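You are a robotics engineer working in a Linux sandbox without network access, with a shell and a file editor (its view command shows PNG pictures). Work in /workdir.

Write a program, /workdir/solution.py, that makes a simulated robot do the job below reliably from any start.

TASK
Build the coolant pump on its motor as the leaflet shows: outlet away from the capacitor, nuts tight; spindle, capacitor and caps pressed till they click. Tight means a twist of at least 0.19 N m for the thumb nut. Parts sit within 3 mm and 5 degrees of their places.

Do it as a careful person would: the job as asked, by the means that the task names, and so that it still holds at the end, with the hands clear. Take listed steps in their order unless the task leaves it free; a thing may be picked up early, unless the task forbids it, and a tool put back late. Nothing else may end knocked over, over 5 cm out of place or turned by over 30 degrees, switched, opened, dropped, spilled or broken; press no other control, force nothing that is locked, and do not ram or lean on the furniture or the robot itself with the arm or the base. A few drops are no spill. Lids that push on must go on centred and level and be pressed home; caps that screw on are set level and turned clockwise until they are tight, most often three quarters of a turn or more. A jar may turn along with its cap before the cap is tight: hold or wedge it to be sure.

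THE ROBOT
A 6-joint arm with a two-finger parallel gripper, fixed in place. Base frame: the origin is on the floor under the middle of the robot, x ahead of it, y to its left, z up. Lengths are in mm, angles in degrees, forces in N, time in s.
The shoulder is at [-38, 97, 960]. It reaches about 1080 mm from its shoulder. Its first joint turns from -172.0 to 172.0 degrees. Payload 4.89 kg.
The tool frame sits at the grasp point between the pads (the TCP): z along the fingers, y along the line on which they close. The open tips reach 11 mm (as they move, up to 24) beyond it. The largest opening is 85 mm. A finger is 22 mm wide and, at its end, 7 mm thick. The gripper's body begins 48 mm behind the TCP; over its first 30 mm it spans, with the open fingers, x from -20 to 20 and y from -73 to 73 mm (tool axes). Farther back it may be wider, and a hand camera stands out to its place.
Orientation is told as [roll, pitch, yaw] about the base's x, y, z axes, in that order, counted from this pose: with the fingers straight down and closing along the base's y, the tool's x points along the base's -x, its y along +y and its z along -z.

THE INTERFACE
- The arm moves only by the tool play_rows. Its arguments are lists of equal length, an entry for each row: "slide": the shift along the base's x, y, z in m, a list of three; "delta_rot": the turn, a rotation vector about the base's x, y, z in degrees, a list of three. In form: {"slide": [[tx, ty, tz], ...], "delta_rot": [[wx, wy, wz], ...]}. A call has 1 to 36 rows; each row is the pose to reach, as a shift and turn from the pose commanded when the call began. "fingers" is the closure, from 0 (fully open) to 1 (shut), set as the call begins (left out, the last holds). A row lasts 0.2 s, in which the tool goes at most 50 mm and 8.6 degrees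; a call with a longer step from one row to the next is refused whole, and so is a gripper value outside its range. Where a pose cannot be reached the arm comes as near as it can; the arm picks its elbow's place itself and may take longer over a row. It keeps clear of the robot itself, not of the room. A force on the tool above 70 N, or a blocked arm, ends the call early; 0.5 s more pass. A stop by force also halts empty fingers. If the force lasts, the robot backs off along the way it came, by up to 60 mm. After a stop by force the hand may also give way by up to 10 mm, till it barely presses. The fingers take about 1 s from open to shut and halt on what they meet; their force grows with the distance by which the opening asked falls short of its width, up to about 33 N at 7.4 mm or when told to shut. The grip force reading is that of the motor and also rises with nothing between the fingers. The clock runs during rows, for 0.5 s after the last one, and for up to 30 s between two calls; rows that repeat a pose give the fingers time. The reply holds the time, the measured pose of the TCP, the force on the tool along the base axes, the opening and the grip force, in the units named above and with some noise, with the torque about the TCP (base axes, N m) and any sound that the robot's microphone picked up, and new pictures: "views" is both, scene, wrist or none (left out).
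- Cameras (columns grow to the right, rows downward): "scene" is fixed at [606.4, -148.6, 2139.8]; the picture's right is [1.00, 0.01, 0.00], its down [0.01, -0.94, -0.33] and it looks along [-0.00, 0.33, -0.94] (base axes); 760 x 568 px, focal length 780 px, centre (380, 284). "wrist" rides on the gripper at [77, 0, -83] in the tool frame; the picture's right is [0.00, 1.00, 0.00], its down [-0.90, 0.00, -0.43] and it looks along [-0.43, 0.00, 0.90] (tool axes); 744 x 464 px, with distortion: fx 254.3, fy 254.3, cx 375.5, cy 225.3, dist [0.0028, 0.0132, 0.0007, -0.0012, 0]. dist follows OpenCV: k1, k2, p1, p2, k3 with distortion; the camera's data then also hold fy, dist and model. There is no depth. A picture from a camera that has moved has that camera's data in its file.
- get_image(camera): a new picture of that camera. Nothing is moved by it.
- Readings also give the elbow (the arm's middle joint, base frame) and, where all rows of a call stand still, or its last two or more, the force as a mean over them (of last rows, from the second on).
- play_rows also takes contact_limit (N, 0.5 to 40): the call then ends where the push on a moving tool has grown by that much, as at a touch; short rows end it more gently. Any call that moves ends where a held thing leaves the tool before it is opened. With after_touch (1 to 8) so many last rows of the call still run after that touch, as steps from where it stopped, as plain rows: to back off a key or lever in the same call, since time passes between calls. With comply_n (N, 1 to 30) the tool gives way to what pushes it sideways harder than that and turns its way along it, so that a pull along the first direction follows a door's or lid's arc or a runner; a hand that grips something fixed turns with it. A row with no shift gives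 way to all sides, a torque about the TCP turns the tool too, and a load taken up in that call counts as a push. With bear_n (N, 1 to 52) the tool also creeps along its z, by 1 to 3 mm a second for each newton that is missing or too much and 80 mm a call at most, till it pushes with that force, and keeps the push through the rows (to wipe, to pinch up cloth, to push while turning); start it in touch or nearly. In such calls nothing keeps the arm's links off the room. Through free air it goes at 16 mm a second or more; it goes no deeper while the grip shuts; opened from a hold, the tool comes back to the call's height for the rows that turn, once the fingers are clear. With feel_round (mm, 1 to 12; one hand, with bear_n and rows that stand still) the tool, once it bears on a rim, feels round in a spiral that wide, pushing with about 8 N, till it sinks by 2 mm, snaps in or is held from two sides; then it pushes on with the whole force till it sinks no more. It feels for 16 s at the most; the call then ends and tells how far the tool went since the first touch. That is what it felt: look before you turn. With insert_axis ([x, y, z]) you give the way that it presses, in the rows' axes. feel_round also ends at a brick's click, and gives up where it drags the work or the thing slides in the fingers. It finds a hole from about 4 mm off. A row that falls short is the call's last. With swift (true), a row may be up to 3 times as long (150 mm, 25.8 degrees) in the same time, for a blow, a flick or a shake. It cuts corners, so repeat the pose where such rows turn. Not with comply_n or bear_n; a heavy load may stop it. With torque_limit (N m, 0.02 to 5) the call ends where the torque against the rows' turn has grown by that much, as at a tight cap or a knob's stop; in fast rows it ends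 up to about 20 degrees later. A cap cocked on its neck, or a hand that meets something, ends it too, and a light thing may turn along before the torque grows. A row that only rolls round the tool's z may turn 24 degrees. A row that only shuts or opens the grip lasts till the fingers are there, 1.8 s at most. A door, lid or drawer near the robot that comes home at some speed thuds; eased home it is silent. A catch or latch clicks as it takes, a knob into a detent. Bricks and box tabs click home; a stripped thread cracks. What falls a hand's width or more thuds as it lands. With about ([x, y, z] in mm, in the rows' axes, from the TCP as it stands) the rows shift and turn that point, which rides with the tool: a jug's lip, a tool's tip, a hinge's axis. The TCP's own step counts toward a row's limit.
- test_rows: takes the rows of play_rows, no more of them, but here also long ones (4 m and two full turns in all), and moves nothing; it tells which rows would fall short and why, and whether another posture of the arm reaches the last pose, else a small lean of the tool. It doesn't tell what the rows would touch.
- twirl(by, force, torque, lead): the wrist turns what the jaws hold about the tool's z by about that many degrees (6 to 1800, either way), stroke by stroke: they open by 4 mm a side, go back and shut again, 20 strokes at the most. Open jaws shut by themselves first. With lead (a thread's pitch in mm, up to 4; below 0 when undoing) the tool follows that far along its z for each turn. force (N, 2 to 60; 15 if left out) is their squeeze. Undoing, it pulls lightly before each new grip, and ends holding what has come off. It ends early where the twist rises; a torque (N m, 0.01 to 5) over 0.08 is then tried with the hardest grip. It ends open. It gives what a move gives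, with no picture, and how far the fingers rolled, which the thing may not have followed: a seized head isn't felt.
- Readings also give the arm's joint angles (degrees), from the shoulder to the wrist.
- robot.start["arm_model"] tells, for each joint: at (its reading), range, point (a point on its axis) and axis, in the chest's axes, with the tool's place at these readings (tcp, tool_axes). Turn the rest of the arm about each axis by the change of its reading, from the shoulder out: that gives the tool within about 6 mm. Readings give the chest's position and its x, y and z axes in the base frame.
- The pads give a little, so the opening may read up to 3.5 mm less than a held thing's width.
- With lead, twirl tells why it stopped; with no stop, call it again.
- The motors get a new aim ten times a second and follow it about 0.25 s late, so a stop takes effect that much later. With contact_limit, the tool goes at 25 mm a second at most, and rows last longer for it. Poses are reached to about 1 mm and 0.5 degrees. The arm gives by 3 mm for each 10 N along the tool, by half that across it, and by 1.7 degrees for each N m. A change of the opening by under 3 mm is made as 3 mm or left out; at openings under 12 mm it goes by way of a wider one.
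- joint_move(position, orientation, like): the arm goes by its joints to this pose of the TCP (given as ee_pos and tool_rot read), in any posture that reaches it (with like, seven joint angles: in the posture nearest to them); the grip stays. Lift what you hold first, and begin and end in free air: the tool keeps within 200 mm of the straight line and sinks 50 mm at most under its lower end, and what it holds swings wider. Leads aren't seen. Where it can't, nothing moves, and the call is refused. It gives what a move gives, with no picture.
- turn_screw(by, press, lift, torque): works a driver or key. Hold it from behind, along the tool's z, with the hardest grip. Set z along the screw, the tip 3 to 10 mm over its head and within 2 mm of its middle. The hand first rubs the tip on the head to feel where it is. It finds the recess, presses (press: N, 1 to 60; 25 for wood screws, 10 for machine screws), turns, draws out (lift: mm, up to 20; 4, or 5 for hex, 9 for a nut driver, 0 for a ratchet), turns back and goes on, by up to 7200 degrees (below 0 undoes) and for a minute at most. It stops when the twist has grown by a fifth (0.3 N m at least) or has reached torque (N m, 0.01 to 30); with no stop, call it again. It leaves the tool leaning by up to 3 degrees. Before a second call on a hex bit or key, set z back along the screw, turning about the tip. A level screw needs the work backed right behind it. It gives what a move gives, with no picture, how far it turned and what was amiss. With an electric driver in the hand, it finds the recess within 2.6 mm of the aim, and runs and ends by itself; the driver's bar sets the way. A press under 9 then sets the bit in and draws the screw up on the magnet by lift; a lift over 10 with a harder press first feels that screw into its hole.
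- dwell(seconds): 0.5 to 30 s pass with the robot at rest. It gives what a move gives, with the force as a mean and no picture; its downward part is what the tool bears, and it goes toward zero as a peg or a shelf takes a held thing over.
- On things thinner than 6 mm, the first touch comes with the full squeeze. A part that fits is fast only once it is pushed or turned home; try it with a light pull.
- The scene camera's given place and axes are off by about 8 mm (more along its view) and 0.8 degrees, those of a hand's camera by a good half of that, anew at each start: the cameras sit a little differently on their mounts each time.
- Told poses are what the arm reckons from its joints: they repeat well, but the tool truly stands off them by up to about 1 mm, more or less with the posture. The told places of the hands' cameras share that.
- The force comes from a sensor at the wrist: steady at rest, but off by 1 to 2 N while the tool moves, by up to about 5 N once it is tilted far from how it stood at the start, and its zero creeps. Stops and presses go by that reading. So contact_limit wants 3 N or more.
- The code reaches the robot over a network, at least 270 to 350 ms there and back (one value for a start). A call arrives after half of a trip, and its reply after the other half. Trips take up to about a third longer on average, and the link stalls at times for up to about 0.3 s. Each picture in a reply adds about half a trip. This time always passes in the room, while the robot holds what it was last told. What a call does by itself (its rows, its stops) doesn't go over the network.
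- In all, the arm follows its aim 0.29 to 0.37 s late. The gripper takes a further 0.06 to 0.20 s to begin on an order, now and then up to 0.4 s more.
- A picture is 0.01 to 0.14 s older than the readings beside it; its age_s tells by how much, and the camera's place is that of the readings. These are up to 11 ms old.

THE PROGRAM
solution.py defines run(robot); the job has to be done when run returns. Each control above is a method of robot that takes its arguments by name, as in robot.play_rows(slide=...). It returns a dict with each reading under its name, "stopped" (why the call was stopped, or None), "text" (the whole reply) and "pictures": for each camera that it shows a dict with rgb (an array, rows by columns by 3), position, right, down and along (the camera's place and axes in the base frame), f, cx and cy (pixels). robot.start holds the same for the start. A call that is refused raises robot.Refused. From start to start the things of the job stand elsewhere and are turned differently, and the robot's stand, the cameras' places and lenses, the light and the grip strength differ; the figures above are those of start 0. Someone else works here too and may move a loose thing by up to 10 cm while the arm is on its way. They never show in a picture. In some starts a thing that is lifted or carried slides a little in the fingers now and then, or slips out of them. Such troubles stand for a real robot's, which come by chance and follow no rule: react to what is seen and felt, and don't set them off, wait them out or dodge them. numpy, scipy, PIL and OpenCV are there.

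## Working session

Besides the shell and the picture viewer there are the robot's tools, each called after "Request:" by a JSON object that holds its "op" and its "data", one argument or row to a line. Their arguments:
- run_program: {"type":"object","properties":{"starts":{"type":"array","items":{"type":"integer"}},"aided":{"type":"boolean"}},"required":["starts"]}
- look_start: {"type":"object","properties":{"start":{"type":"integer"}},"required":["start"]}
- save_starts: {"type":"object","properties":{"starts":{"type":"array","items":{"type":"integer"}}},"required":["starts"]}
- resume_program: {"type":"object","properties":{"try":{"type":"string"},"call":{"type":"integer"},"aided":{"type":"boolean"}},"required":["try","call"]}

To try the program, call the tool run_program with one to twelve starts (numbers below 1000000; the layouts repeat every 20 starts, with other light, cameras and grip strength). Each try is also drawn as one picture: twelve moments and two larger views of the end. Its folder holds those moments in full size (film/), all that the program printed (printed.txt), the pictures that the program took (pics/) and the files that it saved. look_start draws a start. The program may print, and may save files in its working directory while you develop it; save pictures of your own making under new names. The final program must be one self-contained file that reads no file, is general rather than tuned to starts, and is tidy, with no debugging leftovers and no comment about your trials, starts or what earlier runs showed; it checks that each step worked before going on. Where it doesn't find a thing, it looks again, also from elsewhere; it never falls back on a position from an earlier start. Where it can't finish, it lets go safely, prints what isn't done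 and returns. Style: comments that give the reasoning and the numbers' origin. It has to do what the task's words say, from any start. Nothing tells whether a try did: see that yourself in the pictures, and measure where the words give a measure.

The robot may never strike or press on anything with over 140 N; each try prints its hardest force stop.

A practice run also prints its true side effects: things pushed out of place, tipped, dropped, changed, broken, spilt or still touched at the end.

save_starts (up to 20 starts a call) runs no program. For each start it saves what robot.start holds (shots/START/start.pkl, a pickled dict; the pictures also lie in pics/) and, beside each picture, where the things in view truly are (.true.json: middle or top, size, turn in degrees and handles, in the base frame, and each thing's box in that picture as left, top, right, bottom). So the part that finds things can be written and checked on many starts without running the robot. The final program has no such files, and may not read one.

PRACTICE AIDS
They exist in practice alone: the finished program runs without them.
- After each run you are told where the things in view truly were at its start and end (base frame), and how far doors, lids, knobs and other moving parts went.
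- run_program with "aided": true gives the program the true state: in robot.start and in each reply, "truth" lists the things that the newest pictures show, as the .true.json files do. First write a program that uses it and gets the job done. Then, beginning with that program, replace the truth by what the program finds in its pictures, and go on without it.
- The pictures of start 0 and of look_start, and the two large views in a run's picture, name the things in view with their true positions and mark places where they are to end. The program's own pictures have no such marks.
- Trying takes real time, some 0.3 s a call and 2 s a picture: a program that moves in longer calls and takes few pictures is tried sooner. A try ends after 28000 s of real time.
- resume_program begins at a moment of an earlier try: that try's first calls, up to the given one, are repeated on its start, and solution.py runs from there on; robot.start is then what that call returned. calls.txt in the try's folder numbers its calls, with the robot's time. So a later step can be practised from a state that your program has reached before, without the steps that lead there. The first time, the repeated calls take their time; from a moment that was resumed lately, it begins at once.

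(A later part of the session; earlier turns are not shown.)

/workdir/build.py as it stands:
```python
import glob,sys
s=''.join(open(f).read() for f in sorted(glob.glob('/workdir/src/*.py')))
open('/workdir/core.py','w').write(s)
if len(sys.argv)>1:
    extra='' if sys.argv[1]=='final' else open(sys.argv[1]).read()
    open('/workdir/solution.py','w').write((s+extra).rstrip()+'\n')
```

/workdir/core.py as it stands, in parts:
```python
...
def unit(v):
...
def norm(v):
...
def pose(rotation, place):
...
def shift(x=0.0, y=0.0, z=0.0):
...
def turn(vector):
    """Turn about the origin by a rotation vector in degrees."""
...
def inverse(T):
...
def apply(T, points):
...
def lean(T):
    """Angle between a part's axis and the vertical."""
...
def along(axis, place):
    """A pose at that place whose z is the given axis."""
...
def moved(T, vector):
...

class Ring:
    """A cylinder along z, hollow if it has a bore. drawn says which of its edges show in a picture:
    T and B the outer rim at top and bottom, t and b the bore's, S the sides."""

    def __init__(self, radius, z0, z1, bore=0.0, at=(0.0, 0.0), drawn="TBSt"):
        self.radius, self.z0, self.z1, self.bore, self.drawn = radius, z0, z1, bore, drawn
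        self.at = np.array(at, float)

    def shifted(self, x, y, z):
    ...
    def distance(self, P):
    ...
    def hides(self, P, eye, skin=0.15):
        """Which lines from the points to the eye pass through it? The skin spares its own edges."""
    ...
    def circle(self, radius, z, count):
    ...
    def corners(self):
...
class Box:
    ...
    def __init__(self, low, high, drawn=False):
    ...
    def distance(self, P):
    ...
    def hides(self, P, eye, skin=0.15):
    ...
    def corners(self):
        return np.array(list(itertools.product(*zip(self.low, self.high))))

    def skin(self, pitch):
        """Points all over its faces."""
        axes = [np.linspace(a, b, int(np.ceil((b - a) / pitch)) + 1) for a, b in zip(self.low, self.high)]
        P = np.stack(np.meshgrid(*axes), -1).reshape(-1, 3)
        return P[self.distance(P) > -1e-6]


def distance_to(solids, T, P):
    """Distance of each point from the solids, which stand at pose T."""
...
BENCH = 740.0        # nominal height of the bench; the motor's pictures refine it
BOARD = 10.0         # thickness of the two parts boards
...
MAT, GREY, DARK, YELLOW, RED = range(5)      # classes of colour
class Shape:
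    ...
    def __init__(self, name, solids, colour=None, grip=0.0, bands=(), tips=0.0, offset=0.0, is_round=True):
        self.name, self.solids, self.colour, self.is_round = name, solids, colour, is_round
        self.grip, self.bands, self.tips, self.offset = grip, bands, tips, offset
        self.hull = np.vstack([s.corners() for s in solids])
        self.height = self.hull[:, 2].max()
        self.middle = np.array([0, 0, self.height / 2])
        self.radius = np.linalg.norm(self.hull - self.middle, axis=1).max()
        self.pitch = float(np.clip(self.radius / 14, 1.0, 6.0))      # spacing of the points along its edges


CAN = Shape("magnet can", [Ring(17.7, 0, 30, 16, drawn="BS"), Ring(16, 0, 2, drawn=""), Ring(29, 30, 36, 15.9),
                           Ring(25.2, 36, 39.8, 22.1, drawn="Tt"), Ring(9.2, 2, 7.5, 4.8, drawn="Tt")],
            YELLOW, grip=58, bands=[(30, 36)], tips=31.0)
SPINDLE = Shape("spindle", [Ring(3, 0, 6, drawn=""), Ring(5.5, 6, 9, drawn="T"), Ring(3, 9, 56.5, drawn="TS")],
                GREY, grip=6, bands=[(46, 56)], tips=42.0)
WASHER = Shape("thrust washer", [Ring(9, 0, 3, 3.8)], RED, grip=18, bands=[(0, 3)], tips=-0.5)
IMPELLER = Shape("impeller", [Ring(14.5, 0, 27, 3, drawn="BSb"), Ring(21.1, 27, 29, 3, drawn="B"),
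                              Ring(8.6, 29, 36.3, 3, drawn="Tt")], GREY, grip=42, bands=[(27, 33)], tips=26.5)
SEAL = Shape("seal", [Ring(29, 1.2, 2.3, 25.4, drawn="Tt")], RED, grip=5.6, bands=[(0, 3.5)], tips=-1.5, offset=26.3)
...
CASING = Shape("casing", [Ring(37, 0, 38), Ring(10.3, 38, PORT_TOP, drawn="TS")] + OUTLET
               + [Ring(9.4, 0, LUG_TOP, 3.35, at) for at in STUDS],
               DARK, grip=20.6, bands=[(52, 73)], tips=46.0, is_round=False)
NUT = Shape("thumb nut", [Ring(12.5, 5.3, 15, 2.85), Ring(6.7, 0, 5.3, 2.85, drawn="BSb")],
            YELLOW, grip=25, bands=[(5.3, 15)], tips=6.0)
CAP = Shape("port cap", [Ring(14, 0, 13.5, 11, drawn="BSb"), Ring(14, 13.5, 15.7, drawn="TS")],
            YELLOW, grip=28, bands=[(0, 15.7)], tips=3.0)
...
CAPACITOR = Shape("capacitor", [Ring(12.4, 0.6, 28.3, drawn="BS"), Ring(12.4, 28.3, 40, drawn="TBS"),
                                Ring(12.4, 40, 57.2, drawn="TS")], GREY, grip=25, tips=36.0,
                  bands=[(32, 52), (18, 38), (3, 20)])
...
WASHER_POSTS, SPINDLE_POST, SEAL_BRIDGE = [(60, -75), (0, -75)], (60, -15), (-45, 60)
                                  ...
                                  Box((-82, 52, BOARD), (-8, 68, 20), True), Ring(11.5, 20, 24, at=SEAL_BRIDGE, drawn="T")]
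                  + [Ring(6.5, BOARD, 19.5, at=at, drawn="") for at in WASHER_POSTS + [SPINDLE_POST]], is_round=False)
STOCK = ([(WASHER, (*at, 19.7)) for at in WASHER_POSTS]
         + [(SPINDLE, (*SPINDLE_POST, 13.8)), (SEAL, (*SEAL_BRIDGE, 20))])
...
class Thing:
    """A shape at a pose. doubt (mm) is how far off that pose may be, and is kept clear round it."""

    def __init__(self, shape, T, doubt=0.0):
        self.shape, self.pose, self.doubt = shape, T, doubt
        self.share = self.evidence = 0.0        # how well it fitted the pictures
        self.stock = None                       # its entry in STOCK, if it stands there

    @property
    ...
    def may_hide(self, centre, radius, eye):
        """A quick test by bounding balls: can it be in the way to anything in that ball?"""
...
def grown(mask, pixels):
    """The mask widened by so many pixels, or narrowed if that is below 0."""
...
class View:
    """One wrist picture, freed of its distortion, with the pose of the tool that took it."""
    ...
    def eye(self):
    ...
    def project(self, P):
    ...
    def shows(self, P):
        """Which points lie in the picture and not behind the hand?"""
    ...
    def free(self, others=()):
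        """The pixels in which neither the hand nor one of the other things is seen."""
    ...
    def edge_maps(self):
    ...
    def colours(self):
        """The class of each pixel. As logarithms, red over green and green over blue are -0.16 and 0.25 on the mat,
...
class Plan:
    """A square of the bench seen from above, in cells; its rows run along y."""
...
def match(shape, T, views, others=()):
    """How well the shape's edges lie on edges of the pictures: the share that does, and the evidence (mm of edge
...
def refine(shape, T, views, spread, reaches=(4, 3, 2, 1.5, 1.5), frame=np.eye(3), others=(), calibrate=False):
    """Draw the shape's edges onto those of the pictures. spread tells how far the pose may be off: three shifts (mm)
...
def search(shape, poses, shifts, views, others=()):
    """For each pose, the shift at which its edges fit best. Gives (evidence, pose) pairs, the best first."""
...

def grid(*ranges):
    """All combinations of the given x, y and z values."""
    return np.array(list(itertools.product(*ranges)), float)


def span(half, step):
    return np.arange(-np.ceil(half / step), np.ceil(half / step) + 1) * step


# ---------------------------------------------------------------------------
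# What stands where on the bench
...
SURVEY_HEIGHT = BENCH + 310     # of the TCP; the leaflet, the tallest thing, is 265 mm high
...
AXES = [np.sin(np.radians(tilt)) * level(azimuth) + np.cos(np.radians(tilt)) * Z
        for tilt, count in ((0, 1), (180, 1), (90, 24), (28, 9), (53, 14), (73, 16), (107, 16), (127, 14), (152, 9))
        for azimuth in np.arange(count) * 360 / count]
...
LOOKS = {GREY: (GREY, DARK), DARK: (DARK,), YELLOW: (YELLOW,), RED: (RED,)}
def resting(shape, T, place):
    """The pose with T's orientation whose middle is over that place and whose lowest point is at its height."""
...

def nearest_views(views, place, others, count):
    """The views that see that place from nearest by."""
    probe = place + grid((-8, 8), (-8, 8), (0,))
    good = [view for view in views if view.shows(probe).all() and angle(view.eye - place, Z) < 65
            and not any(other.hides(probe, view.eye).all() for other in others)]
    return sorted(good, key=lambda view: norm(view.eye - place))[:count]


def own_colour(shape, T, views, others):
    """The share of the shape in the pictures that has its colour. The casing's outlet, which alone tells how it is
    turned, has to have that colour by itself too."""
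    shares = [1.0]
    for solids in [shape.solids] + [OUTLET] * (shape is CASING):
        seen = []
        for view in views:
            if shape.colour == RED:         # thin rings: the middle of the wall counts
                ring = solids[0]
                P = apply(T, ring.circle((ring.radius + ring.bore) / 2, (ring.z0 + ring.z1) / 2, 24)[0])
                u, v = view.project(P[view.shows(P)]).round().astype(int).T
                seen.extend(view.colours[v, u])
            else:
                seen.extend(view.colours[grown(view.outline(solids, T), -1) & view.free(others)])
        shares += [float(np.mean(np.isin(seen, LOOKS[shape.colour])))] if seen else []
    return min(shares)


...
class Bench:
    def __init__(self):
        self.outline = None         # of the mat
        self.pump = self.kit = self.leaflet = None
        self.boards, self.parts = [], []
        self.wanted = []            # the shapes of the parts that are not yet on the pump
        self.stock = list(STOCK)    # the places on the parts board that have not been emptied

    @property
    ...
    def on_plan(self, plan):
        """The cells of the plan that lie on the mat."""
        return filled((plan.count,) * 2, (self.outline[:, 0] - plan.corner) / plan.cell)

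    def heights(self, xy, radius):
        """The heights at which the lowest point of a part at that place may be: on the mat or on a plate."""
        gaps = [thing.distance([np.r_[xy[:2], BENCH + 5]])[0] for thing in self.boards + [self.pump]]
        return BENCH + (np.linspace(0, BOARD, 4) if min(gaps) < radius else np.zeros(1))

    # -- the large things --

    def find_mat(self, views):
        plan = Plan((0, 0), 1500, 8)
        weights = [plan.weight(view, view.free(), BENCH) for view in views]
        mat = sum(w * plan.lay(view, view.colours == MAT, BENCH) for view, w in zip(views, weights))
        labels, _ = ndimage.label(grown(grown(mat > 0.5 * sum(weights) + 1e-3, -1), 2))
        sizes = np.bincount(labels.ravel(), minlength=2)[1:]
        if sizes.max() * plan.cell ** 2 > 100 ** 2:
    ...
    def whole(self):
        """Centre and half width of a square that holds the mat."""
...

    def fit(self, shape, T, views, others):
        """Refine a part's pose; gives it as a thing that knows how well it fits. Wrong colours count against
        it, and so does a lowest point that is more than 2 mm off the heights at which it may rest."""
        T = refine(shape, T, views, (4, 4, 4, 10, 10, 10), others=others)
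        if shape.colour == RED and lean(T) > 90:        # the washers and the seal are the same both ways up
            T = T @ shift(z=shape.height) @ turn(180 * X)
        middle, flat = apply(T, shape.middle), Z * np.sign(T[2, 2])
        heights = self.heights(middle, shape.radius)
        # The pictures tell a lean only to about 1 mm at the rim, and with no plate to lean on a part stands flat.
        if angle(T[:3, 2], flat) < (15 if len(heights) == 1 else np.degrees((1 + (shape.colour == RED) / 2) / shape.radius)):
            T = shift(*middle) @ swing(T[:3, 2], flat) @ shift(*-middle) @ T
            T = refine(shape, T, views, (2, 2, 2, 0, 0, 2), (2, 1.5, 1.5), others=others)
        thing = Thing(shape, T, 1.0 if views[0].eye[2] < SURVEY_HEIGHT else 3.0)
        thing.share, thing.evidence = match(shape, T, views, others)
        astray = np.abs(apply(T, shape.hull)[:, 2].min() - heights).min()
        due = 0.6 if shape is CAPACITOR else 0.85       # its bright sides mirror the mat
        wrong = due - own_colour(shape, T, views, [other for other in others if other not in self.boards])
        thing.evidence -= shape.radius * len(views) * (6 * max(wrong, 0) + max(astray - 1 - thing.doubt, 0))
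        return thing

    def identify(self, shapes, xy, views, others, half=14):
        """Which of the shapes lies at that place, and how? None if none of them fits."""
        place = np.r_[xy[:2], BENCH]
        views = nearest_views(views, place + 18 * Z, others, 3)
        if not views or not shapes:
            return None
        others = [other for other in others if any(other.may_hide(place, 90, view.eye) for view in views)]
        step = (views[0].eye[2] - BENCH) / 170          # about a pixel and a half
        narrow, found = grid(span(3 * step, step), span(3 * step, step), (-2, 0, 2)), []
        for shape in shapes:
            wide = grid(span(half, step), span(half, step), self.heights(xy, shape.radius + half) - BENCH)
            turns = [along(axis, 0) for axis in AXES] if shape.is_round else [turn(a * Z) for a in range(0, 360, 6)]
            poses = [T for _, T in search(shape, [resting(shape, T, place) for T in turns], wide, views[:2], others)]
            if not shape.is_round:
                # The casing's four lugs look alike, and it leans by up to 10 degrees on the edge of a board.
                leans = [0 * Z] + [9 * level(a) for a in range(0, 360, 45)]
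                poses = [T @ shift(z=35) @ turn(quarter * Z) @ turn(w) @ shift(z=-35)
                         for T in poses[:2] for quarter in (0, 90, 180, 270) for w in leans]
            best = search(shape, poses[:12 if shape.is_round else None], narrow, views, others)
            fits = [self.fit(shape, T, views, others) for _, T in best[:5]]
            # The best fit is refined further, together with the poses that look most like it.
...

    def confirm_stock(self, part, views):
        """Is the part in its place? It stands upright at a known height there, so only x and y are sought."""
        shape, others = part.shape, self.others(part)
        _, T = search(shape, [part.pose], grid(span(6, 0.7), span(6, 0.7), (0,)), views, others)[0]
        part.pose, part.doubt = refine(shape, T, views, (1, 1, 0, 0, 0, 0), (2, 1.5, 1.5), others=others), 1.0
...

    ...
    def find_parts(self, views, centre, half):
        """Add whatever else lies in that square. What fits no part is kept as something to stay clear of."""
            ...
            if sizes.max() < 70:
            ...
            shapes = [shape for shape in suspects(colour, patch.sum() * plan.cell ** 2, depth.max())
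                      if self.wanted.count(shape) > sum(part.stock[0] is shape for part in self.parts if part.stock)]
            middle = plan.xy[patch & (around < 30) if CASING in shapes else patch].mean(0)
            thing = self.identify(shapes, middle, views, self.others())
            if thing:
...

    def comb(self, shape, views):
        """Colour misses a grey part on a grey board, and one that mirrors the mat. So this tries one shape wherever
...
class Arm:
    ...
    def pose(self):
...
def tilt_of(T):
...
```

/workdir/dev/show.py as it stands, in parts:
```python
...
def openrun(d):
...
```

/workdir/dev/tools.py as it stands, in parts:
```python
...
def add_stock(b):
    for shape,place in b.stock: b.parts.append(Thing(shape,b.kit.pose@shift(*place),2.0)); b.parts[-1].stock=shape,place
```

View /workdir/v/a.png

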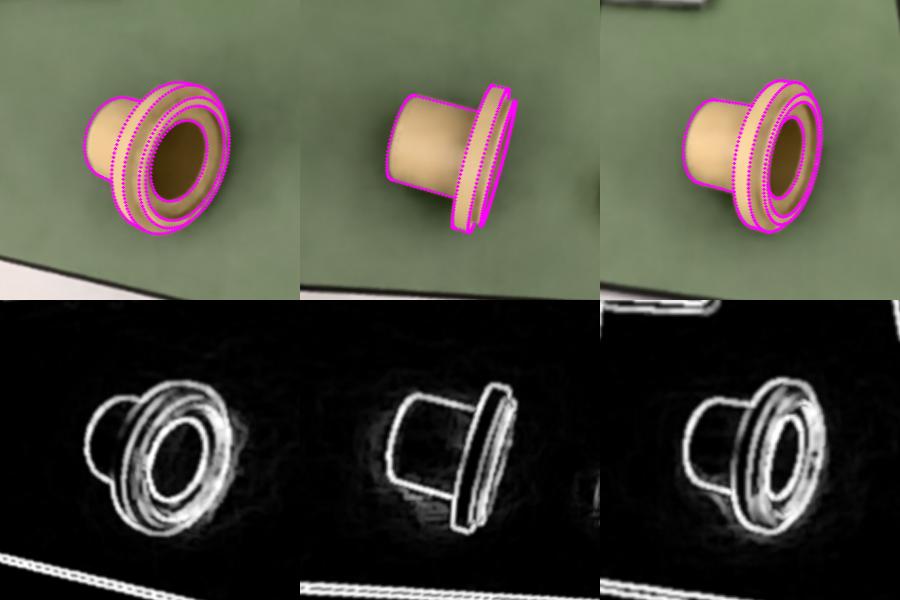

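```bash
cd /workdir && cp -r src /tmp/src_before_031 && mkdir -p bak && cp -r src bak/src_030 && cat dev/close_test.py dev/survey_test.py dev/comb_test.py dev/plan_test.py && python3 - <<'E'
from dev.show import *
for d in ('027_start41','027_start44'):
    R,lens,L=openrun(d)
    print([(round(tilt_of(View(r,lens).tool)),np.round(r['wrist_force'],1).tolist()) for k,r in R.items() if abs(tilt_of(View(r,lens).tool))>30][:14])
E
grep -h "pump d" runs/02[67]*/log.txt | awk '{gsub(/[\[\]]/," "); if (sqrt($5*$5+$6*$6)>8) print}'; grep -l . runs/02[67]*/log.txt | wc -l
```

```text
from dev.survey_test import *
import multiprocessing as mp
def groups(S,lens):
    G={}
    for t,_,r in S:
        if t!='survey': G.setdefault((t[1],tuple(t[2])),[]).append(r)
    return [(k,[View(r,lens) for r in v]) for k,v in G.items()]
def f(n):
    cv2.setNumThreads(1)
    S,lens,V,b,th=load(n); out=[]; ims=[]
    for (name,c),W in groups(S,lens):
        sh=NAMES[[k for k,v in NAMES.items() if v.name==name][0]]; t=[t for t in th if tuple(t['centre'])==c][0]; t0=time.time()
        xy=np.array(c[:2])+(2,-2)-(17.5*level(t['yaw'])[:2] if sh is CASING else 0)
        if sh in (WASHER,SEAL,SPINDLE):
            add_stock(b); p=min(b.parts,key=lambda p:norm(p.middle-c)); p0=p.middle; ok=b.confirm_stock(p,W); out.append(f'{name:13} {n:2} tilt   0 lean   0.0 STOCK {ok} moved {p.middle-p0} col {own_colour(sh,p.pose,W,()):.2f}'); b.parts=[]
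        else: p=b.identify([NUT,CAP] if sh in (NUT,CAP) else [sh],xy,W,b.others(),half=8)
        if p is None: out.append(f'{n} {name} {c} tilt {t["tilt"]} NONE'); ims.append(crop(W[-1],c,sh.radius*1.3,160,label=f'{n} none')); continue
        cl=np.concatenate([v.colours[grown(v.outline(sh.solids,p.pose),-1)&v.free([b.pump])] for v in W])
        out.append(f"{name:13} {n:2} tilt {t['tilt']:3} lean {lean(p.pose):5.1f} {'' if p.shape is sh else 'WRONG '+p.shape.name} d={mid(p)-c} low {apply(p.pose,sh.hull)[:,2].min():.1f} sh {p.share:.2f} ev {p.evidence:.0f} col {(np.bincount(cl,minlength=5)*100//len(cl))} {time.time()-t0:.1f}s")
        ims.append(crop(W[0],p.middle,sh.radius*1.3,160,[(p.shape.solids,p.pose)],label=f'{n} {t["tilt"]}'))
    return out,ims
if __name__=='__main__':
    O=[];I=[]
    with mp.Pool(2) as P:
        for o,i in P.imap(f,[int(a) for a in sys.argv[1:]] or ALL): O+=o; I+=i
    k=sorted(range(len(O)),key=lambda i:O[i]); open('v/close.txt','w').write('\n'.join(O[i] for i in k));
    print('\n'.join(O[i] for i in k if 'NONE' in O[i] or 'WRONG' in O[i] or O[i].startswith(('casing','seal','spindle','thrust')) or abs(float(O[i][21:25])-float(O[i][31:37]))>1.9))
from dev.tools import *
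import glob,json,time
np.set_printoptions(precision=1,suppress=True,linewidth=160)
NAMES={'magnet can':CAN,'ceramic spindle':SPINDLE,'thrust washer':WASHER,'magnet impeller':IMPELLER,'casing seal':SEAL,'pump casing':CASING,'thumb nut':NUT,'port cap':CAP,'motor capacitor':CAPACITOR}
def mid(p): return apply(p.pose,p.shape.middle+((17.5,0,0) if p.shape is CASING else 0))
def compare(parts,th):
    out=[]; used=set()
    for t in th:
        sh=NAMES.get(t['name'])
        if sh is None: continue
        p=min(parts,key=lambda p:norm(mid(p)[:2]-t['centre'][:2])); d=norm(mid(p)-t['centre'])
        if d>20: out.append(f"MISSING {t['name']} {t['centre']} {t['tilt']}"); continue
        used.add(id(p))
        if p.shape is not sh or d>3 or abs(lean(p.pose)-t['tilt'])>8: out.append(f"{t['name']} {t['centre']} tilt {t['tilt']} -> {p.shape.name} d={d:.1f} lean {lean(p.pose):.0f} share {p.share:.2f} ev {p.evidence:.0f}")
    out+=[f"extra {p.shape.name} {p.middle} r={p.shape.radius:.0f} {p.share:.2f} {p.evidence:.0f}" for p in parts if id(p) not in used]
    return out
def topdown(V,b,label=''):
    plan=Plan((500,450),650,2.6)
    W=[plan.weight(v,v.free(),745)**4 for v in V]; im=(sum(plan.lay(v,v.image,745)*w[...,None] for v,w in zip(V,W))/(sum(W)+1e-12)[...,None])[:,:,::-1].clip(0,255).astype('u1').copy()
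    px=lambda P:((P[:,:2]-plan.corner)/plan.cell).round().astype('i4')
    cv2.polylines(im,[px(b.outline[:,0])],True,(255,255,0),1)
    for t in b.others():
        for s in t.shape.solids[:3]: cv2.polylines(im,[cv2.convexHull(px(apply(t.pose,s.corners())))],True,(255,0,255) if t.shape.name!='something' else (0,0,255),1)
    im=im[::-1].copy(); cv2.putText(im,str(label),(3,14),0,.5,(0,0,255),1); return im
def load(n):
    f=[f for f in glob.glob(f'runs/02[012]_start{n}')][0]
    S=pickle.load(open(f+'/shots.pkl','rb')); L=pickle.load(open(f+'/lens.pkl','rb'))
    lens=Lens(S[0][2]['pictures']['wrist']); lens.mount=L['mount']; lens.gains=L['gains']
    V=[View(r,lens) for t,_,r in S if t=='survey' and r['ee_pos'][2]>1040]
    b=Bench(); b.pump=Thing(MOTOR,L['pump'],1); 
    try: b.outline,bs,lf=pickle.load(open(f+'/large.pkl','rb')); b.boards=[Thing({KIT_BOARD.name:KIT_BOARD,BARE_BOARD.name:BARE_BOARD}[k],T,1.) for k,T in bs]; b.kit=b.boards[0]; b.leaflet=Thing(LEAFLET,lf,4.)
    except FileNotFoundError:
        b.find_mat(V); b.find_boards(V); b.find_leaflet(V,np.array([60,0])); pickle.dump((b.outline,[(x.shape.name,x.pose) for x in b.boards],b.leaflet.pose),open(f+'/large.pkl','wb'))
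    th=json.load(open(f'shots/{n}/pics/000_scene.true.json'))['things']
    for _,_,r in S:
        for t in r['truth']:
            if not any(u['name']==t['name'] and norm(np.array(u['centre'])-t['centre'])<5 for u in th): th.append(t)
    return S,lens,V,b,th
ALL=[n for n in range(20) if n!=12]
def one(n):
    cv2.setNumThreads(1)
    S,lens,V,b,th=load(n); t=time.time(); b.wanted=[CAN,SPINDLE,WASHER,IMPELLER,WASHER,SEAL,CASING]+[NUT]*4+[CAP]*2+[CAPACITOR]
    add_stock(b); b.find_parts(V,*b.whole())
    return f"{n} {time.time()-t:.0f}s\n"+'\n'.join('    '+x for x in compare(b.parts,th)),topdown(V,b,n)
if __name__=='__main__':
    import multiprocessing as mp
    ims=[]
    with mp.Pool(2) as P:
        for s,im in P.imap(one,[int(a) for a in sys.argv[1:]] or ALL): print(s,flush=True); ims.append(im)
    sheet(ims[:12],cols=min(4,len(ims)))
    if ims[12:]: sheet(ims[12:],'/workdir/v/b.png',cols=4)
from dev.survey_test import *
import multiprocessing as mp
def f(n):
    cv2.setNumThreads(1)
    S,lens,V,b,th=load(n); out=[]
    for sh in (IMPELLER,CAPACITOR):
        b.parts=[]; t0=time.time(); b.comb(sh,V)
        c=[t['centre'] for t in th if NAMES.get(t['name']) is sh]
        out.append(f"{n} {sh.name} {time.time()-t0:.0f}s "+' '.join(f"({min(norm(mid(p)-k) for k in c):.0f}:{p.evidence:.0f})" for p in b.parts))
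    return ' | '.join(out)
if __name__=='__main__':
    with mp.Pool(2) as P:
        for o in P.imap(f,[int(a) for a in sys.argv[1:]] or ALL): print(o,flush=True)
from dev.close_test import *
import types
def g(n):
    cv2.setNumThreads(1)
    S,lens,V,b,th=load(n); out=[]
    f=Fitter(types.SimpleNamespace(start=pickle.load(open(f'shots/{n}/start.pkl','rb')))); f.bench=b; f.lens=lens
    b.wanted=[s.shape for s in STEPS]; add_stock(b)
    close={c:W for (name,c),W in groups(S,lens)}
    for t in th:
        sh=NAMES.get(t['name'])
        if sh is None or sh in (WASHER,SEAL,SPINDLE): continue
        c=tuple(t['centre']); p=None
        if c in close: p=b.identify([sh],np.array(c[:2])-(17.5*level(t['yaw'])[:2] if sh is CASING else 0),close[c],b.large,half=8)
        if p is None: p=Thing(sh,shift(*c)@turn(t['yaw']*Z)@shift(*-sh.middle)@shift(-17.5*(sh is CASING)),3.)
        b.parts.append(p)
    for step in STEPS:
        sh=step.shape; part=min([p for p in b.parts if p.shape is sh],key=lambda p:norm(p.middle-b.pump.middle)); d0=part.doubt; part.doubt=1.; t0=time.time(); txt=''
        for _ in range(4):
            direct=f.grips(part,span(55,5) if sh in (SPINDLE,CAPACITOR) else (0,),(None,))
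            direct=[(c+f.best_spin(step,gr,opening(sh))[0],gr,c) for c,gr,_ in direct[:6]]
            if direct and min(d[0] for d in direct)<np.inf:
                c,gr,c0=min(direct,key=lambda e:e[0]); gap=f.clearance(part.pose@gr,opening(sh),b.others(part)).min()
                txt+=f' direct cost {c0:.1f}+{c-c0:.1f} tilt {tilt_of(part.pose@gr):.0f} gap {gap:.1f}'; easy=_==0 and lean(part.pose)<1 and gap>(1.5 if not part.stock else -1); break
            easy=False
            for goals in ((0,12),(90,100),(180,)):
                found=f.grips(part,span(180,5),goals) if goals[0]<lean(part.pose)+45 else []
                if found: break
            else: txt+=' NO GRIP'; break
            c,gr,tilt=found[0]; f.held=Thing(sh,inverse(gr)); b.parts.remove(part); pl=f.free_places(tilt); f.held=None
            txt+=f' [lean {lean(part.pose):.0f} cost {c:.1f} tilt {tilt_of(part.pose@gr):.0f}->{tilt:.0f} places {len(pl)}]'
            if not pl: txt+=' NO PLACE'; b.parts.append(part); break
            T=pl[0]@inverse(gr); L=lean(T); goal=round(L/90)*90
            T=resting(sh,swing(T[:3,2],unit(T[:3,2]*(1,1,0)) if goal==90 else Z)@T,np.r_[apply(T,sh.middle)[:2],740]); part=Thing(sh,T,1.); b.parts.append(part)
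        if not easy: out.append(f'{n} {sh.name} r={norm(f.arm.outward(part.middle)):.0f}{txt} {time.time()-t0:.1f}s')
        b.parts.remove(part); f.mount(step)
    return out
if __name__=='__main__':
    with mp.Pool(2) as P:
        for o in P.imap(g,[int(a) for a in sys.argv[1:]] or ALL): print('\n'.join(o),flush=True)
[(55, [-1.7, -0.5, -0.5]), (55, [-1.0, 0.2, -1.3]), (40, [-1.5, 0.9, 0.3]), (40, [-1.2, 0.9, -1.3]), (55, [-1.0, -0.4, -0.9]), (55, [-0.3, -0.3, -2.0]), (-35, [-0.1, 1.8, 0.5]), (35, [0.0, -0.3, -1.6]), (34, [0.7, -0.1, -1.5]), (-55, [-1.2, 1.6, -1.1]), (-55, [-0.5, 1.3, 0.0])]
[(55, [-2.1, 2.8, -0.1]), (55, [-1.5, 2.9, -0.1])]
20
```

```bash
cd /workdir && python3 - <<'E'
import glob,re,numpy as np
for f in sorted(glob.glob('runs/02[5-8]*/log.txt')+glob.glob('runs/030*/log.txt')):
    for l in open(f):
        m=re.search(r'pump d \[([^\]]*)\]',l)
        if m and np.linalg.norm(list(map(float,m[1].split())))>6: print(f,l.strip()[:100])
E
python3 build.py && (time python3 -m dev.close_test > v/close_old_print.txt) 2>&1 | grep real; cp v/close.txt v/close_old.txt; wc -l v/close_old.txt; grep -c NONE v/close_old.txt; grep -v STOCK v/close_old_print.txt | cut -c1-150 | head -50
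```

```text
real	1m8.532s
129 v/close_old.txt
0
capacitor     10 tilt  90 lean  87.9  d=[ 0.5  0.4 -0.3] low 739.4 sh 0.52 ev 108 col [14 72 12  0  0] 0.7s
casing         1 tilt  10 lean   9.5  d=[ 0.  -0.6 -0.1] low 740.4 sh 0.62 ev 985 col [ 1  2 96  0  0] 2.9s
casing         4 tilt   9 lean   9.3  d=[ 0.1 -0.4 -0.1] low 740.0 sh 0.67 ev 1290 col [ 0  0 98  0  0] 2.4s
casing         5 tilt   0 lean   0.0  d=[ 0.3  0.1 -1. ] low 749.5 sh 0.65 ev 1018 col [ 0  1 97  0  0] 2.6s
casing         8 tilt   8 lean   8.0  d=[-0.6  0.7 -0.5] low 739.7 sh 0.64 ev 1123 col [ 0  1 97  0  0] 2.1s
casing        10 tilt   0 lean   0.0  d=[ 0.   0.1 -0.4] low 750.1 sh 0.62 ev 885 col [ 0 21 77  0  0] 3.3s
casing        13 tilt   9 lean   8.6  d=[-0.3 -0.1 -0.4] low 740.5 sh 0.70 ev 1410 col [ 1  3 95  0  0] 2.4s
casing        14 tilt   0 lean   0.0  d=[-0.3 -0.4 -0.3] low 750.2 sh 0.67 ev 1226 col [ 0  1 98  0  0] 2.5s
impeller       8 tilt  76 lean  72.3  d=[-0.4 -0.3  0.5] low 739.3 sh 0.58 ev 114 col [ 0 98  0  0  0] 1.3s
seal           0 tilt   0 lean   0.0  d=[-0.5 -0.  -0.9] low 761.2 sh 0.75 ev 350 col [ 0 73  0  0 25] 0.2s
seal           1 tilt   0 lean   0.0  d=[ 0.2 -0.2 -0.9] low 761.2 sh 0.77 ev 373 col [ 0 69  3  0 25] 0.2s
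seal           5 tilt   0 lean   0.0  d=[-0.4  0.  -0.9] low 761.2 sh 0.69 ev 289 col [ 0 69  4  0 25] 0.2s
seal           8 tilt   0 lean   0.0  d=[-0.5 -0.2 -0.9] low 761.2 sh 0.70 ev 301 col [ 0 67  6  0 26] 0.2s
seal           9 tilt   0 lean   0.0  d=[-0.6 -0.6 -0.9] low 761.2 sh 0.69 ev 296 col [ 0 73  0  0 26] 0.2s
seal          10 tilt   0 lean   0.0  d=[-0.  -0.1 -0.9] low 761.2 sh 0.75 ev 360 col [ 0 74  0  0 24] 0.2s
seal          13 tilt   0 lean   0.0  d=[ 0.1  0.4 -0.9] low 761.2 sh 0.82 ev 423 col [ 0 65  8  0 25] 0.2s
spindle        4 tilt   0 lean   0.0  d=[ 0.5 -0.1  0.1] low 753.8 sh 0.54 ev 60 col [  0 100   0   0   0] 0.2s
spindle        5 tilt   0 lean   0.0  d=[ 0.2 -0.8  0.1] low 753.8 sh 0.51 ev 50 col [  0 100   0   0   0] 0.2s
spindle        9 tilt   0 lean   0.0  d=[-0.4  0.4  0. ] low 753.8 sh 0.57 ev 73 col [  0 100   0   0   0] 0.2s
spindle       10 tilt   0 lean   0.0  d=[-0.2  0.1  0.1] low 753.8 sh 0.41 ev 3 col [  0 100   0   0   0] 0.2s
spindle       11 tilt   0 lean   0.0  d=[ 0.5 -0.   0.1] low 753.8 sh 0.59 ev 83 col [  0 100   0   0   0] 0.2s
spindle       13 tilt   0 lean   0.0  d=[0.5 0.3 0.1] low 753.8 sh 0.66 ev 115 col [  0 100   0   0   0] 0.2s
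spindle       14 tilt   0 lean   0.0  d=[-0.   0.2  0.1] low 753.8 sh 0.60 ev 89 col [  0 100   0   0   0] 0.2s
spindle       15 tilt   0 lean   0.0  d=[-0.7  0.4  0.1] low 753.8 sh 0.62 ev 95 col [  0 100   0   0   0] 0.2s
thrust washer  0 tilt   0 lean   0.0  d=[-0.7  0.2  0.2] low 759.7 sh 0.73 ev 114 col [ 0  7  0  2 89] 0.2s
thrust washer  1 tilt   0 lean   0.0  d=[-0.4 -0.6  0.2] low 759.7 sh 0.70 ev 102 col [ 0  6  0  2 90] 0.2s
thrust washer  4 tilt   0 lean   0.0  d=[ 0.1 -0.4  0.2] low 759.7 sh 0.74 ev 116 col [ 0  6  0  0 92] 0.2s
thrust washer  5 tilt   0 lean   0.0  d=[-0.1 -0.1  0.2] low 759.7 sh 0.74 ev 115 col [ 0  6  0  1 90] 0.2s
thrust washer  7 tilt   0 lean   0.0  d=[0.1 0.4 0.2] low 759.7 sh 0.71 ev 105 col [ 0  5  1  0 91] 0.2s
thrust washer  8 tilt   0 lean   0.0  d=[0.3 0.5 0.2] low 759.7 sh 0.76 ev 122 col [ 0  6  1  0 91] 0.2s
thrust washer  9 tilt   0 lean   0.0  d=[-0.1 -0.4  0.2] low 759.7 sh 0.68 ev 95 col [ 0  7  0  1 90] 0.2s
thrust washer 11 tilt   0 lean   0.0  d=[0.5 1.2 0.2] low 759.7 sh 0.72 ev 110 col [ 0  6  0  1 90] 0.2s
thrust washer 13 tilt   0 lean   0.0  d=[0.5 0.4 0.2] low 759.7 sh 0.76 ev 122 col [ 0  6  0  1 91] 0.2s
thrust washer 15 tilt   0 lean   0.0  d=[-0.2 -0.4  0.2] low 759.7 sh 0.83 ev 146 col [ 0  6  1  1 90] 0.2s
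thrust washer 16 tilt   0 lean   0.0  d=[-0.7  0.9  0.2] low 759.7 sh 0.78 ev 132 col [ 0  6  1  2 89] 0.2s
thrust washer 17 tilt   0 lean   0.0  d=[-0.3  0.   0.2] low 759.7 sh 0.72 ev 108 col [ 0  6  0  1 90] 0.2s
thrust washer 19 tilt   0 lean   0.0  d=[-0.4  0.8  0.2] low 759.7 sh 0.76 ev 124 col [ 0  6  1  2 90] 0.2s
```

```bash
cd /workdir && python3 - <<'E'
from dev.ed import *
p='src/c_shapes.py'
sub(p,'''      # spacing of the points along its edges

''','''      # spacing of the points along its edges

    @functools.cached_property
    def core(self):
        """Points all through it, and their distances from its skin (below 0 inside)."""
        wide = span(np.abs(self.hull[:, :2]).max(), self.pitch)
        P = np.vstack([self.hull, grid(wide, wide, np.arange(self.pitch / 2, self.height, self.pitch))])
        depth = distance_to(self.solids, np.eye(4), P)
        return P[depth < 1], depth[depth < 1]

''')
sub(p,'bands=[(46, 56)], tips=42.0)','bands=[(46, 56), (26, 36), (10, 20)], tips=42.0)')
sub(p,'''                  + [Ring(6.5, BOARD, 19.5, at=at, drawn="") for at in WASHER_POSTS + [SPINDLE_POST]], is_round=False)''',
'''                  + [Ring(6.5, BOARD, 19.5, 3.3 * (at is SPINDLE_POST), at, "") for at in WASHER_POSTS + [SPINDLE_POST]],
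                  is_round=False)''')
p='src/d_vision.py'
cut(p,'def grid(*ranges):',None,'')
s=open(p).read().rstrip()+'\n\n\n'; open(p,'w').write(s)
p='src/b_geom.py'
sub(p,'class Ring:','''def grid(*ranges):
    """All combinations of the given x, y and z values."""
    return np.stack(np.meshgrid(*ranges, indexing="ij"), -1).reshape(-1, len(ranges)).astype(float)


def span(half, step):
    return np.arange(-np.ceil(half / step), np.ceil(half / step) + 1) * step


class Ring:''')
sub(p,'''        axes = [np.linspace(a, b, int(np.ceil((b - a) / pitch)) + 1) for a, b in zip(self.low, self.high)]
        P = np.stack(np.meshgrid(*axes), -1).reshape(-1, 3)
''','''        P = grid(*(np.linspace(a, b, int(np.ceil((b - a) / pitch)) + 1) for a, b in zip(self.low, self.high)))
''')
sub(p,'np.array(list(itertools.product(*zip(self.low, self.high))))','grid(*zip(self.low, self.high))')
p='src/e_bench.py'
sub(p,'''def nearest_views(''','''def turned(shape, T, change):
    """The pose after a turn about the part's middle, given in its own frame."""
    return T @ shift(*shape.middle) @ change @ shift(*-shape.middle)


def nearest_views(''')
sub(p,'''        self.stock = list(STOCK)    # the places on the parts board that have not been emptied
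''','')
cut(p,'    def heights(self','    # -- the large things --','''    def heights(self, place, reach):
        """The heights at which the lowest point of a part may be that is within reach of that place: from the mat
        up to the top of whatever it may lie on or lean against there."""
        tops = [0.0]
        for thing in self.boards + [self.pump]:
            x, y, _ = apply(inverse(thing.pose), place)
            tops += [top for solid in thing.shape.solids for top in [solid.corners()[:, 2].max()]
                     if solid.distance(np.array([[x, y, top]]))[0] < reach]
        heights = BENCH + np.arange(0, max(tops) + 3, BOARD / 3)
        return heights[np.argsort(np.abs(heights - place[2]))[:1]] if place[2] - reach > heights[-1] else \\
            heights[(heights > place[2] - reach) & (heights < place[2] + reach / 2)]

    def support(self, shape, T, others):
        """The gap between a part and what it may rest on (below 0 if it is inside something large), and whether
        anything props it up more than 6 mm over its lowest point."""
        P, depth = apply(T, shape.core[0]), shape.core[1]
        gaps = P[:, 2] - BENCH + depth
        for other in others:
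            if other.shape.grip or other in self.large:         # not what is merely known to be something
                if other.distance([apply(T, shape.middle)])[0] < shape.radius + 3:
                    found = distance_to(other.shape.solids, other.pose, P) + depth
                    gaps = np.minimum(gaps, found if other in self.large else found.clip(0))
        return gaps.min(), bool(np.any((gaps < 2.5) & (P[:, 2] + depth > P[:, 2].min() + 6)))

''')
cut(p,'    def fit(self','    def confirm_stock','''    def fit(self, shape, T, views, others):
        """Refine a part's pose; gives it as a thing that knows how well it fits. Wrong colours count against
        it, and so does floating over, or sinking into, its support by more than 2 mm."""
        T = refine(shape, T, views, (4, 4, 4, 10, 10, 10), others=others)
        if shape.colour == RED and lean(T) > 90:        # the washers and the seal are the same both ways up
            T = turned(shape, T, turn(180 * X))
        # The pictures tell a lean only to about 1.5 mm at the rim, and with no prop a part lies as it does on a
        # plane: on one of its ends, or the spindle on its collar and its top.
        gap, propped = self.support(shape, T, others)
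        rest = min([0, 180] + [93] * (shape is SPINDLE), key=lambda rest: abs(rest - lean(T)))
        if abs(rest - lean(T)) < (np.degrees(1.5 / shape.radius) if propped else 8 if rest % 180 else 20):
            tip = unit(np.cross(Z, T[:3, 2])) @ T[:3, :3] * (rest - lean(T))
            T = refine(shape, turned(shape, T, turn(tip)), views, (2, 2, 2, 0, 0, 2), (2, 1.5, 1.5), others=others)
            gap, _ = self.support(shape, T, others)
            if rest % 180 and abs(gap) < 2.5:
                T = refine(shape, moved(T, -gap * Z), views, (2, 2, 0, 0, 0, 2), (2, 1.5), others=others)
        thing = Thing(shape, T, 1.0 if views[0].eye[2] < SURVEY_HEIGHT else 3.0)
        thing.share, thing.evidence = match(shape, T, views, others)
        due = 0.6 if shape is CAPACITOR else 0.85       # its bright sides mirror the mat
        wrong = due - own_colour(shape, T, views, others)
        thing.evidence -= shape.radius * len(views) * (6 * max(wrong, 0) + max(abs(gap) - 1 - thing.doubt, 0))
        return thing

    def identify(self, shapes, place, views, others, half=14, toppled=False):
        """Which of the shapes lies at that place, and how? None if none of them fits. The casing is broad and
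        heavy, and is taken to stand on its foot unless toppled is given."""
        views = nearest_views(views, place, others, 3)
        if not views or not shapes:
            return None
        others = [other for other in others if any(other.may_hide(place, 90, view.eye) for view in views)]
        step, found = norm(views[0].eye - place) / 170, []          # about a pixel and a half
        for shape in shapes:
            axes = AXES if shape.is_round or toppled else [Z]
            spins = [0] if shape.is_round else range(0, 360, 20 if toppled else 8)
            turns = [along(axis, 0) @ turn(spin * Z) for axis in axes for spin in spins]
            wide = span(max(half, shape.height / 2 * shape.is_round), 1.5 * step)
            heights, coarse = self.heights(place, shape.radius + half), []
            for slab in np.array_split(heights, np.ceil(len(heights) / 4)):
                poses = [resting(shape, T, np.r_[place[:2], slab.mean()]) for T in turns]
                coarse += search(shape, poses, grid(wide, wide, slab - slab.mean()), views[:2])
            coarse.sort(key=lambda entry: -entry[0])
            poses = list(itertools.islice((T for _, T in coarse if abs(self.support(shape, T, others)[0]) < 7), 8))
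            # Edges draw a pose in from about 3 degrees off, so the turns are made finer twice.
            for degrees, reach in ((7, 2), (2.5, 1)):
                changes = grid(*[(-degrees, 0, degrees)] * 2, (0,) if shape.is_round else (-degrees, 0, degrees))
                shifts = grid(*[span(reach * step, step)] * 2, span(reach * step, reach * step))
                best = [search(shape, [turned(shape, T, turn(w)) for w in changes], shifts, views, others)[0]
                        for T in poses]
                poses = [T for _, T in sorted(best, key=lambda entry: -entry[0])[:4]]
            fits = [self.fit(shape, T, views, others) for T in poses]
            # The best fit is refined further, together with the poses that look most like it.
            alike = [0 * X, 180 * X] if shape.is_round else [quarter * Z for quarter in (0, 90, 180, 270)]
            for _ in range(2 if fits else 0):
                T = max(fits, key=lambda thing: thing.evidence).pose
                fits += [self.fit(shape, turned(shape, T, turn(w)), views, others) for w in alike]
            found += [thing for thing in fits if thing.evidence > 0]
        return max(found, key=lambda thing: thing.evidence, default=None)

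    def find_all(self, views, missing=None):
        """Find the loose parts anew. The small ones hardly show from afar, so all but a missing kind are taken to be
        in their places on the parts board until a close look says otherwise."""
        self.parts = [Thing(shape, self.kit.pose @ shift(*place), 2.0, stock=True)
                      for shape, place in STOCK if self.kit and shape in self.wanted and shape is not missing]
        self.find_parts(views, *self.whole())

''')
sub(p,'''sum(part.stock[0] is shape for part in self.parts if part.stock)]''','''sum(part.shape is shape for part in self.parts if part.stock)]''')
sub(p,'thing = self.identify(shapes, middle, views, self.others())','thing = self.identify(shapes, np.r_[middle, BENCH + 15], views, self.others())')
cut(p,'    def comb(self',None,'''    def comb(self, shape, views, centre, half, count):
        """Colour misses a grey part on a grey board, one that mirrors the mat, and whatever lies on the pump. So
        this tries one shape at the places in that square where the pictures show the most edges of its colour that
        the large things do not account for. Gives the fits, the best first."""
        plan, tall = Plan(centre, half, 5.0), [self.pump, self.leaflet]
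        mat = plan.xy[grown(self.on_plan(plan), -2)]
        high = apply(self.pump.pose, grid(span(130, 5), span(90, 5), np.arange(70, 200, 10)))
        places = np.vstack([np.c_[mat, np.full(len(mat), BENCH + z)] for z in (8, 28, 50)] + [high])
        gap = self.pump.distance(places)
        places = places[(gap > -3) & ((places[:, 2] < BENCH + 60) | (gap < shape.radius))]
        busy, total = np.zeros((2, len(places)))
        for view in views:
            edges = (view.edge_maps.max(0) > 130) & view.free([self.leaflet])
            edges &= grown(np.isin(view.colours, LOOKS[shape.colour]), 1)
            for thing in self.boards + [self.pump]:
                for outline in (view.outline([solid], thing.pose) for solid in thing.shape.solids):
                    edges &= ~grown(outline, 2) | grown(outline, -3)
            steep = unit(view.eye - places)[:, 2]
            seen = np.nonzero((steep > 0.5) & view.shows(places))[0]
            seen = seen[~np.any([thing.hides(places[seen], view.eye) for thing in tall], 0)]
            u, v = view.project(places[seen]).astype(int).T
            blurred = cv2.GaussianBlur(edges * 1.0, (0, 0), 1800 / (view.eye[2] - BENCH))
            busy[seen] += steep[seen] ** 3 * np.sqrt(blurred[v, u].clip(0))
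            total[seen] += steep[seen] ** 3
        busy, fits = busy / (total + 0.3), []
        for _ in range(count):
            place = places[busy.argmax()]
            if busy.max() > 0.1:
                fits += filter(None, [self.identify([shape], place, views, self.large, 18)])
            busy[np.linalg.norm((places - place) / (28, 28, 45), axis=1) < 1] = 0
        leads = []
        for thing in sorted(fits, key=lambda thing: -thing.evidence):
            near = [part for part in self.parts + leads if norm(part.middle - thing.middle) < shape.radius]
            if all(part.shape is not shape and part.evidence < 1.5 * thing.evidence for part in near):
                leads.append(thing)
        return leads


''')
sub(p,'''        seen = []
        for view in views:
            if shape.colour == RED:         # thin rings: the middle of the wall counts
                ring = solids[0]
                P = apply(T, ring.circle((ring.radius + ring.bore) / 2, (ring.z0 + ring.z1) / 2, 24)[0])
                u, v = view.project(P[view.shows(P)]).round().astype(int).T
                seen.extend(view.colours[v, u])
            else:
                seen.extend(view.colours[grown(view.outline(solids, T), -1) & view.free(others)])
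        shares += [float(np.mean(np.isin(seen, LOOKS[shape.colour])))] if seen else []
    return min(shares)
''','''        points, seen = shape.core[0], []
        points = apply(T, points[distance_to(solids, np.eye(4), points) < -0.3])
        points = points[::1 + len(points) // 300]
        for view in views:
            hidden = [other.hides(points, view.eye) for other in others]
            u, v = view.project(points[~np.any(hidden + [~view.shows(points)], 0)]).round().astype(int).T
            seen.extend(view.colours[v, u])
        shares += [float(np.mean(np.isin(seen, LOOKS[shape.colour])))] if seen else []
    return min(shares)
''')
p='src/c_shapes.py'
sub(p,'''    def __init__(self, shape, T, doubt=0.0):
        self.shape, self.pose, self.doubt = shape, T, doubt
        self.share = self.evidence = 0.0        # how well it fitted the pictures
        self.stock = None                       # its entry in STOCK, if it stands there
''','''    def __init__(self, shape, T, doubt=0.0, stock=False):
        self.shape, self.pose, self.doubt = shape, T, doubt
        self.share = self.evidence = 0.0        # how well it fitted the pictures
        self.stock = stock                      # whether it stands in its place on the parts board
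''')
sub('dev/tools.py',"    for shape,place in b.stock: b.parts.append(Thing(shape,b.kit.pose@shift(*place),2.0)); b.parts[-1].stock=shape,place","    for shape,place in STOCK: b.parts.append(Thing(shape,b.kit.pose@shift(*place),2.0,True))")
sub('dev/close_test.py',"else [sh],xy,W","else [sh],np.r_[xy,c[2]],W")
E
grep -n "own_colour" src/*.py; python3 build.py && python3 - <<'E'
from core import *
for s in (CAN,SPINDLE,WASHER,IMPELLER,SEAL,CASING,NUT,CAP,CAPACITOR): print(s.name,round(s.pitch,2),len(s.core[0]),(s.core[1]<-0.3).sum())
E
```

```text
src/e_bench.py:33:def own_colour(shape, T, views, others):
src/e_bench.py:207:        wrong = due - own_colour(shape, T, views, others)
src/e_bench.py:259:        return part.share > 0.25 and own_colour(shape, part.pose, views, ()) > 0.4
src/i_job.py:221:        part.share, colour = match(shape, part.pose, views, others)[0], own_colour(shape, part.pose, views, ())
magnet can 2.37 2897 1385
spindle 2.03 444 151
thrust washer 1.0 892 576
impeller 1.69 5812 4104
seal 2.07 268 0
casing 6.0 1473 1117
thumb nut 1.04 5824 4132
port cap 1.15 5059 2069
capacitor 2.23 3058 2522
```

```bash
cd /workdir && python3 - <<'E'
from dev.ed import *
p='src/c_shapes.py'
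sub(p,'''        wide = span(np.abs(self.hull[:, :2]).max(), self.pitch)
        P = np.vstack([self.hull, grid(wide, wide, np.arange(self.pitch / 2, self.height, self.pitch))])
''','''        low, high = self.hull.min(0), self.hull.max(0)
        P = np.vstack([self.hull, (low + high) / 2 + grid(*(span(half, self.pitch) for half in (high - low) / 2))])
''')
sub('src/i_job.py','own_colour(shape, part.pose, views, ())','own_colour(shape, part.pose, views, others)')
E
python3 build.py && (time python3 -m dev.close_test > v/close_print.txt) 2>&1 | grep real; cat > dev/cmp.py <<'E'
import re,numpy as np,sys
def rd(f):
    out=[]
    for l in open(f):
        if 'NONE' in l or 'WRONG' in l: print(f,l.strip()); continue
        m=re.match(r'(.{13}) +(\d+) tilt +(\d+) lean +([\d.]+) +d=\[([^\]]*)\].*sh ([\d.]+) ev (-?\d+).* ([\d.]+)s',l)
        if m: out.append((m[1].strip(),int(m[2]),int(m[3]),float(m[4]),np.array(m[5].split(),float),float(m[6]),float(m[7]),float(m[8])))
    return out
for f in ('v/close_old.txt','v/close.txt'):
    o=rd(f); print(f)
    for n in sorted({x[0] for x in o}):
        a=[x for x in o if x[0]==n]; d=np.array([np.linalg.norm(x[4]) for x in a]); l=np.array([abs(x[2]-x[3]) for x in a])
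        print(f'  {n:14} n {len(a)} d {d.mean():.2f}/{d.max():.1f} lean {l.mean():.1f}/{l.max():.1f} ev {np.mean([x[6] for x in a]):.0f}/{min(x[6] for x in a):.0f} t {np.mean([x[7] for x in a]):.1f}')
E
python3 dev/cmp.py; grep STOCK v/close.txt | awk '{print $1,$NF,$(NF-1)}' | sort -k2 | head -5; grep -c "STOCK False" v/close.txt
```

```text
real	1m37.988s
v/close_old.txt
  capacitor      n 19 d 0.79/1.8 lean 0.8/2.1 ev 217/108 t 1.1
  casing         n 7 d 0.66/1.0 lean 0.2/0.5 ev 1134/885 t 2.6
  impeller       n 7 d 0.79/1.5 lean 0.5/3.7 ev 161/114 t 1.0
  magnet can     n 8 d 0.55/1.2 lean 0.1/0.5 ev 384/246 t 1.3
  port cap       n 16 d 0.84/1.5 lean 0.4/1.4 ev 179/124 t 2.0
  seal           n 7 d 1.02/1.2 lean 0.0/0.0 ev 342/289 t 0.2
  spindle        n 8 d 0.54/0.8 lean 0.0/0.0 ev 71/3 t 0.2
  thrust washer  n 13 d 0.67/1.3 lean 0.0/0.0 ev 116/95 t 0.2
  thumb nut      n 17 d 0.83/1.4 lean 0.2/1.5 ev 141/76 t 2.1
v/close.txt 14 casing (681.0, 137.0, 787.0) tilt 0 NONE
v/close.txt 5 casing (725.0, 231.0, 787.0) tilt 0 NONE
v/close.txt
  capacitor      n 19 d 0.79/1.8 lean 0.8/2.1 ev 217/107 t 3.0
  casing         n 5 d 0.60/1.0 lean 0.2/0.5 ev 1146/927 t 3.9
  impeller       n 7 d 0.77/1.5 lean 0.0/0.1 ev 167/151 t 1.4
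  magnet can     n 8 d 0.55/1.2 lean 0.1/0.5 ev 384/246 t 2.0
  port cap       n 16 d 0.84/1.5 lean 0.4/1.4 ev 180/124 t 2.0
  seal           n 7 d 1.02/1.2 lean 0.0/0.0 ev 342/289 t 0.2
  spindle        n 8 d 0.54/0.8 lean 0.0/0.0 ev 71/3 t 0.2
  thrust washer  n 13 d 0.67/1.3 lean 0.0/0.0 ev 116/95 t 0.2
  thumb nut      n 17 d 0.83/1.4 lean 0.2/1.4 ev 141/75 t 2.2
thrust 0.99 col
thrust 0.99 col
seal 1.00 col
seal 1.00 col
seal 1.00 col
0
```

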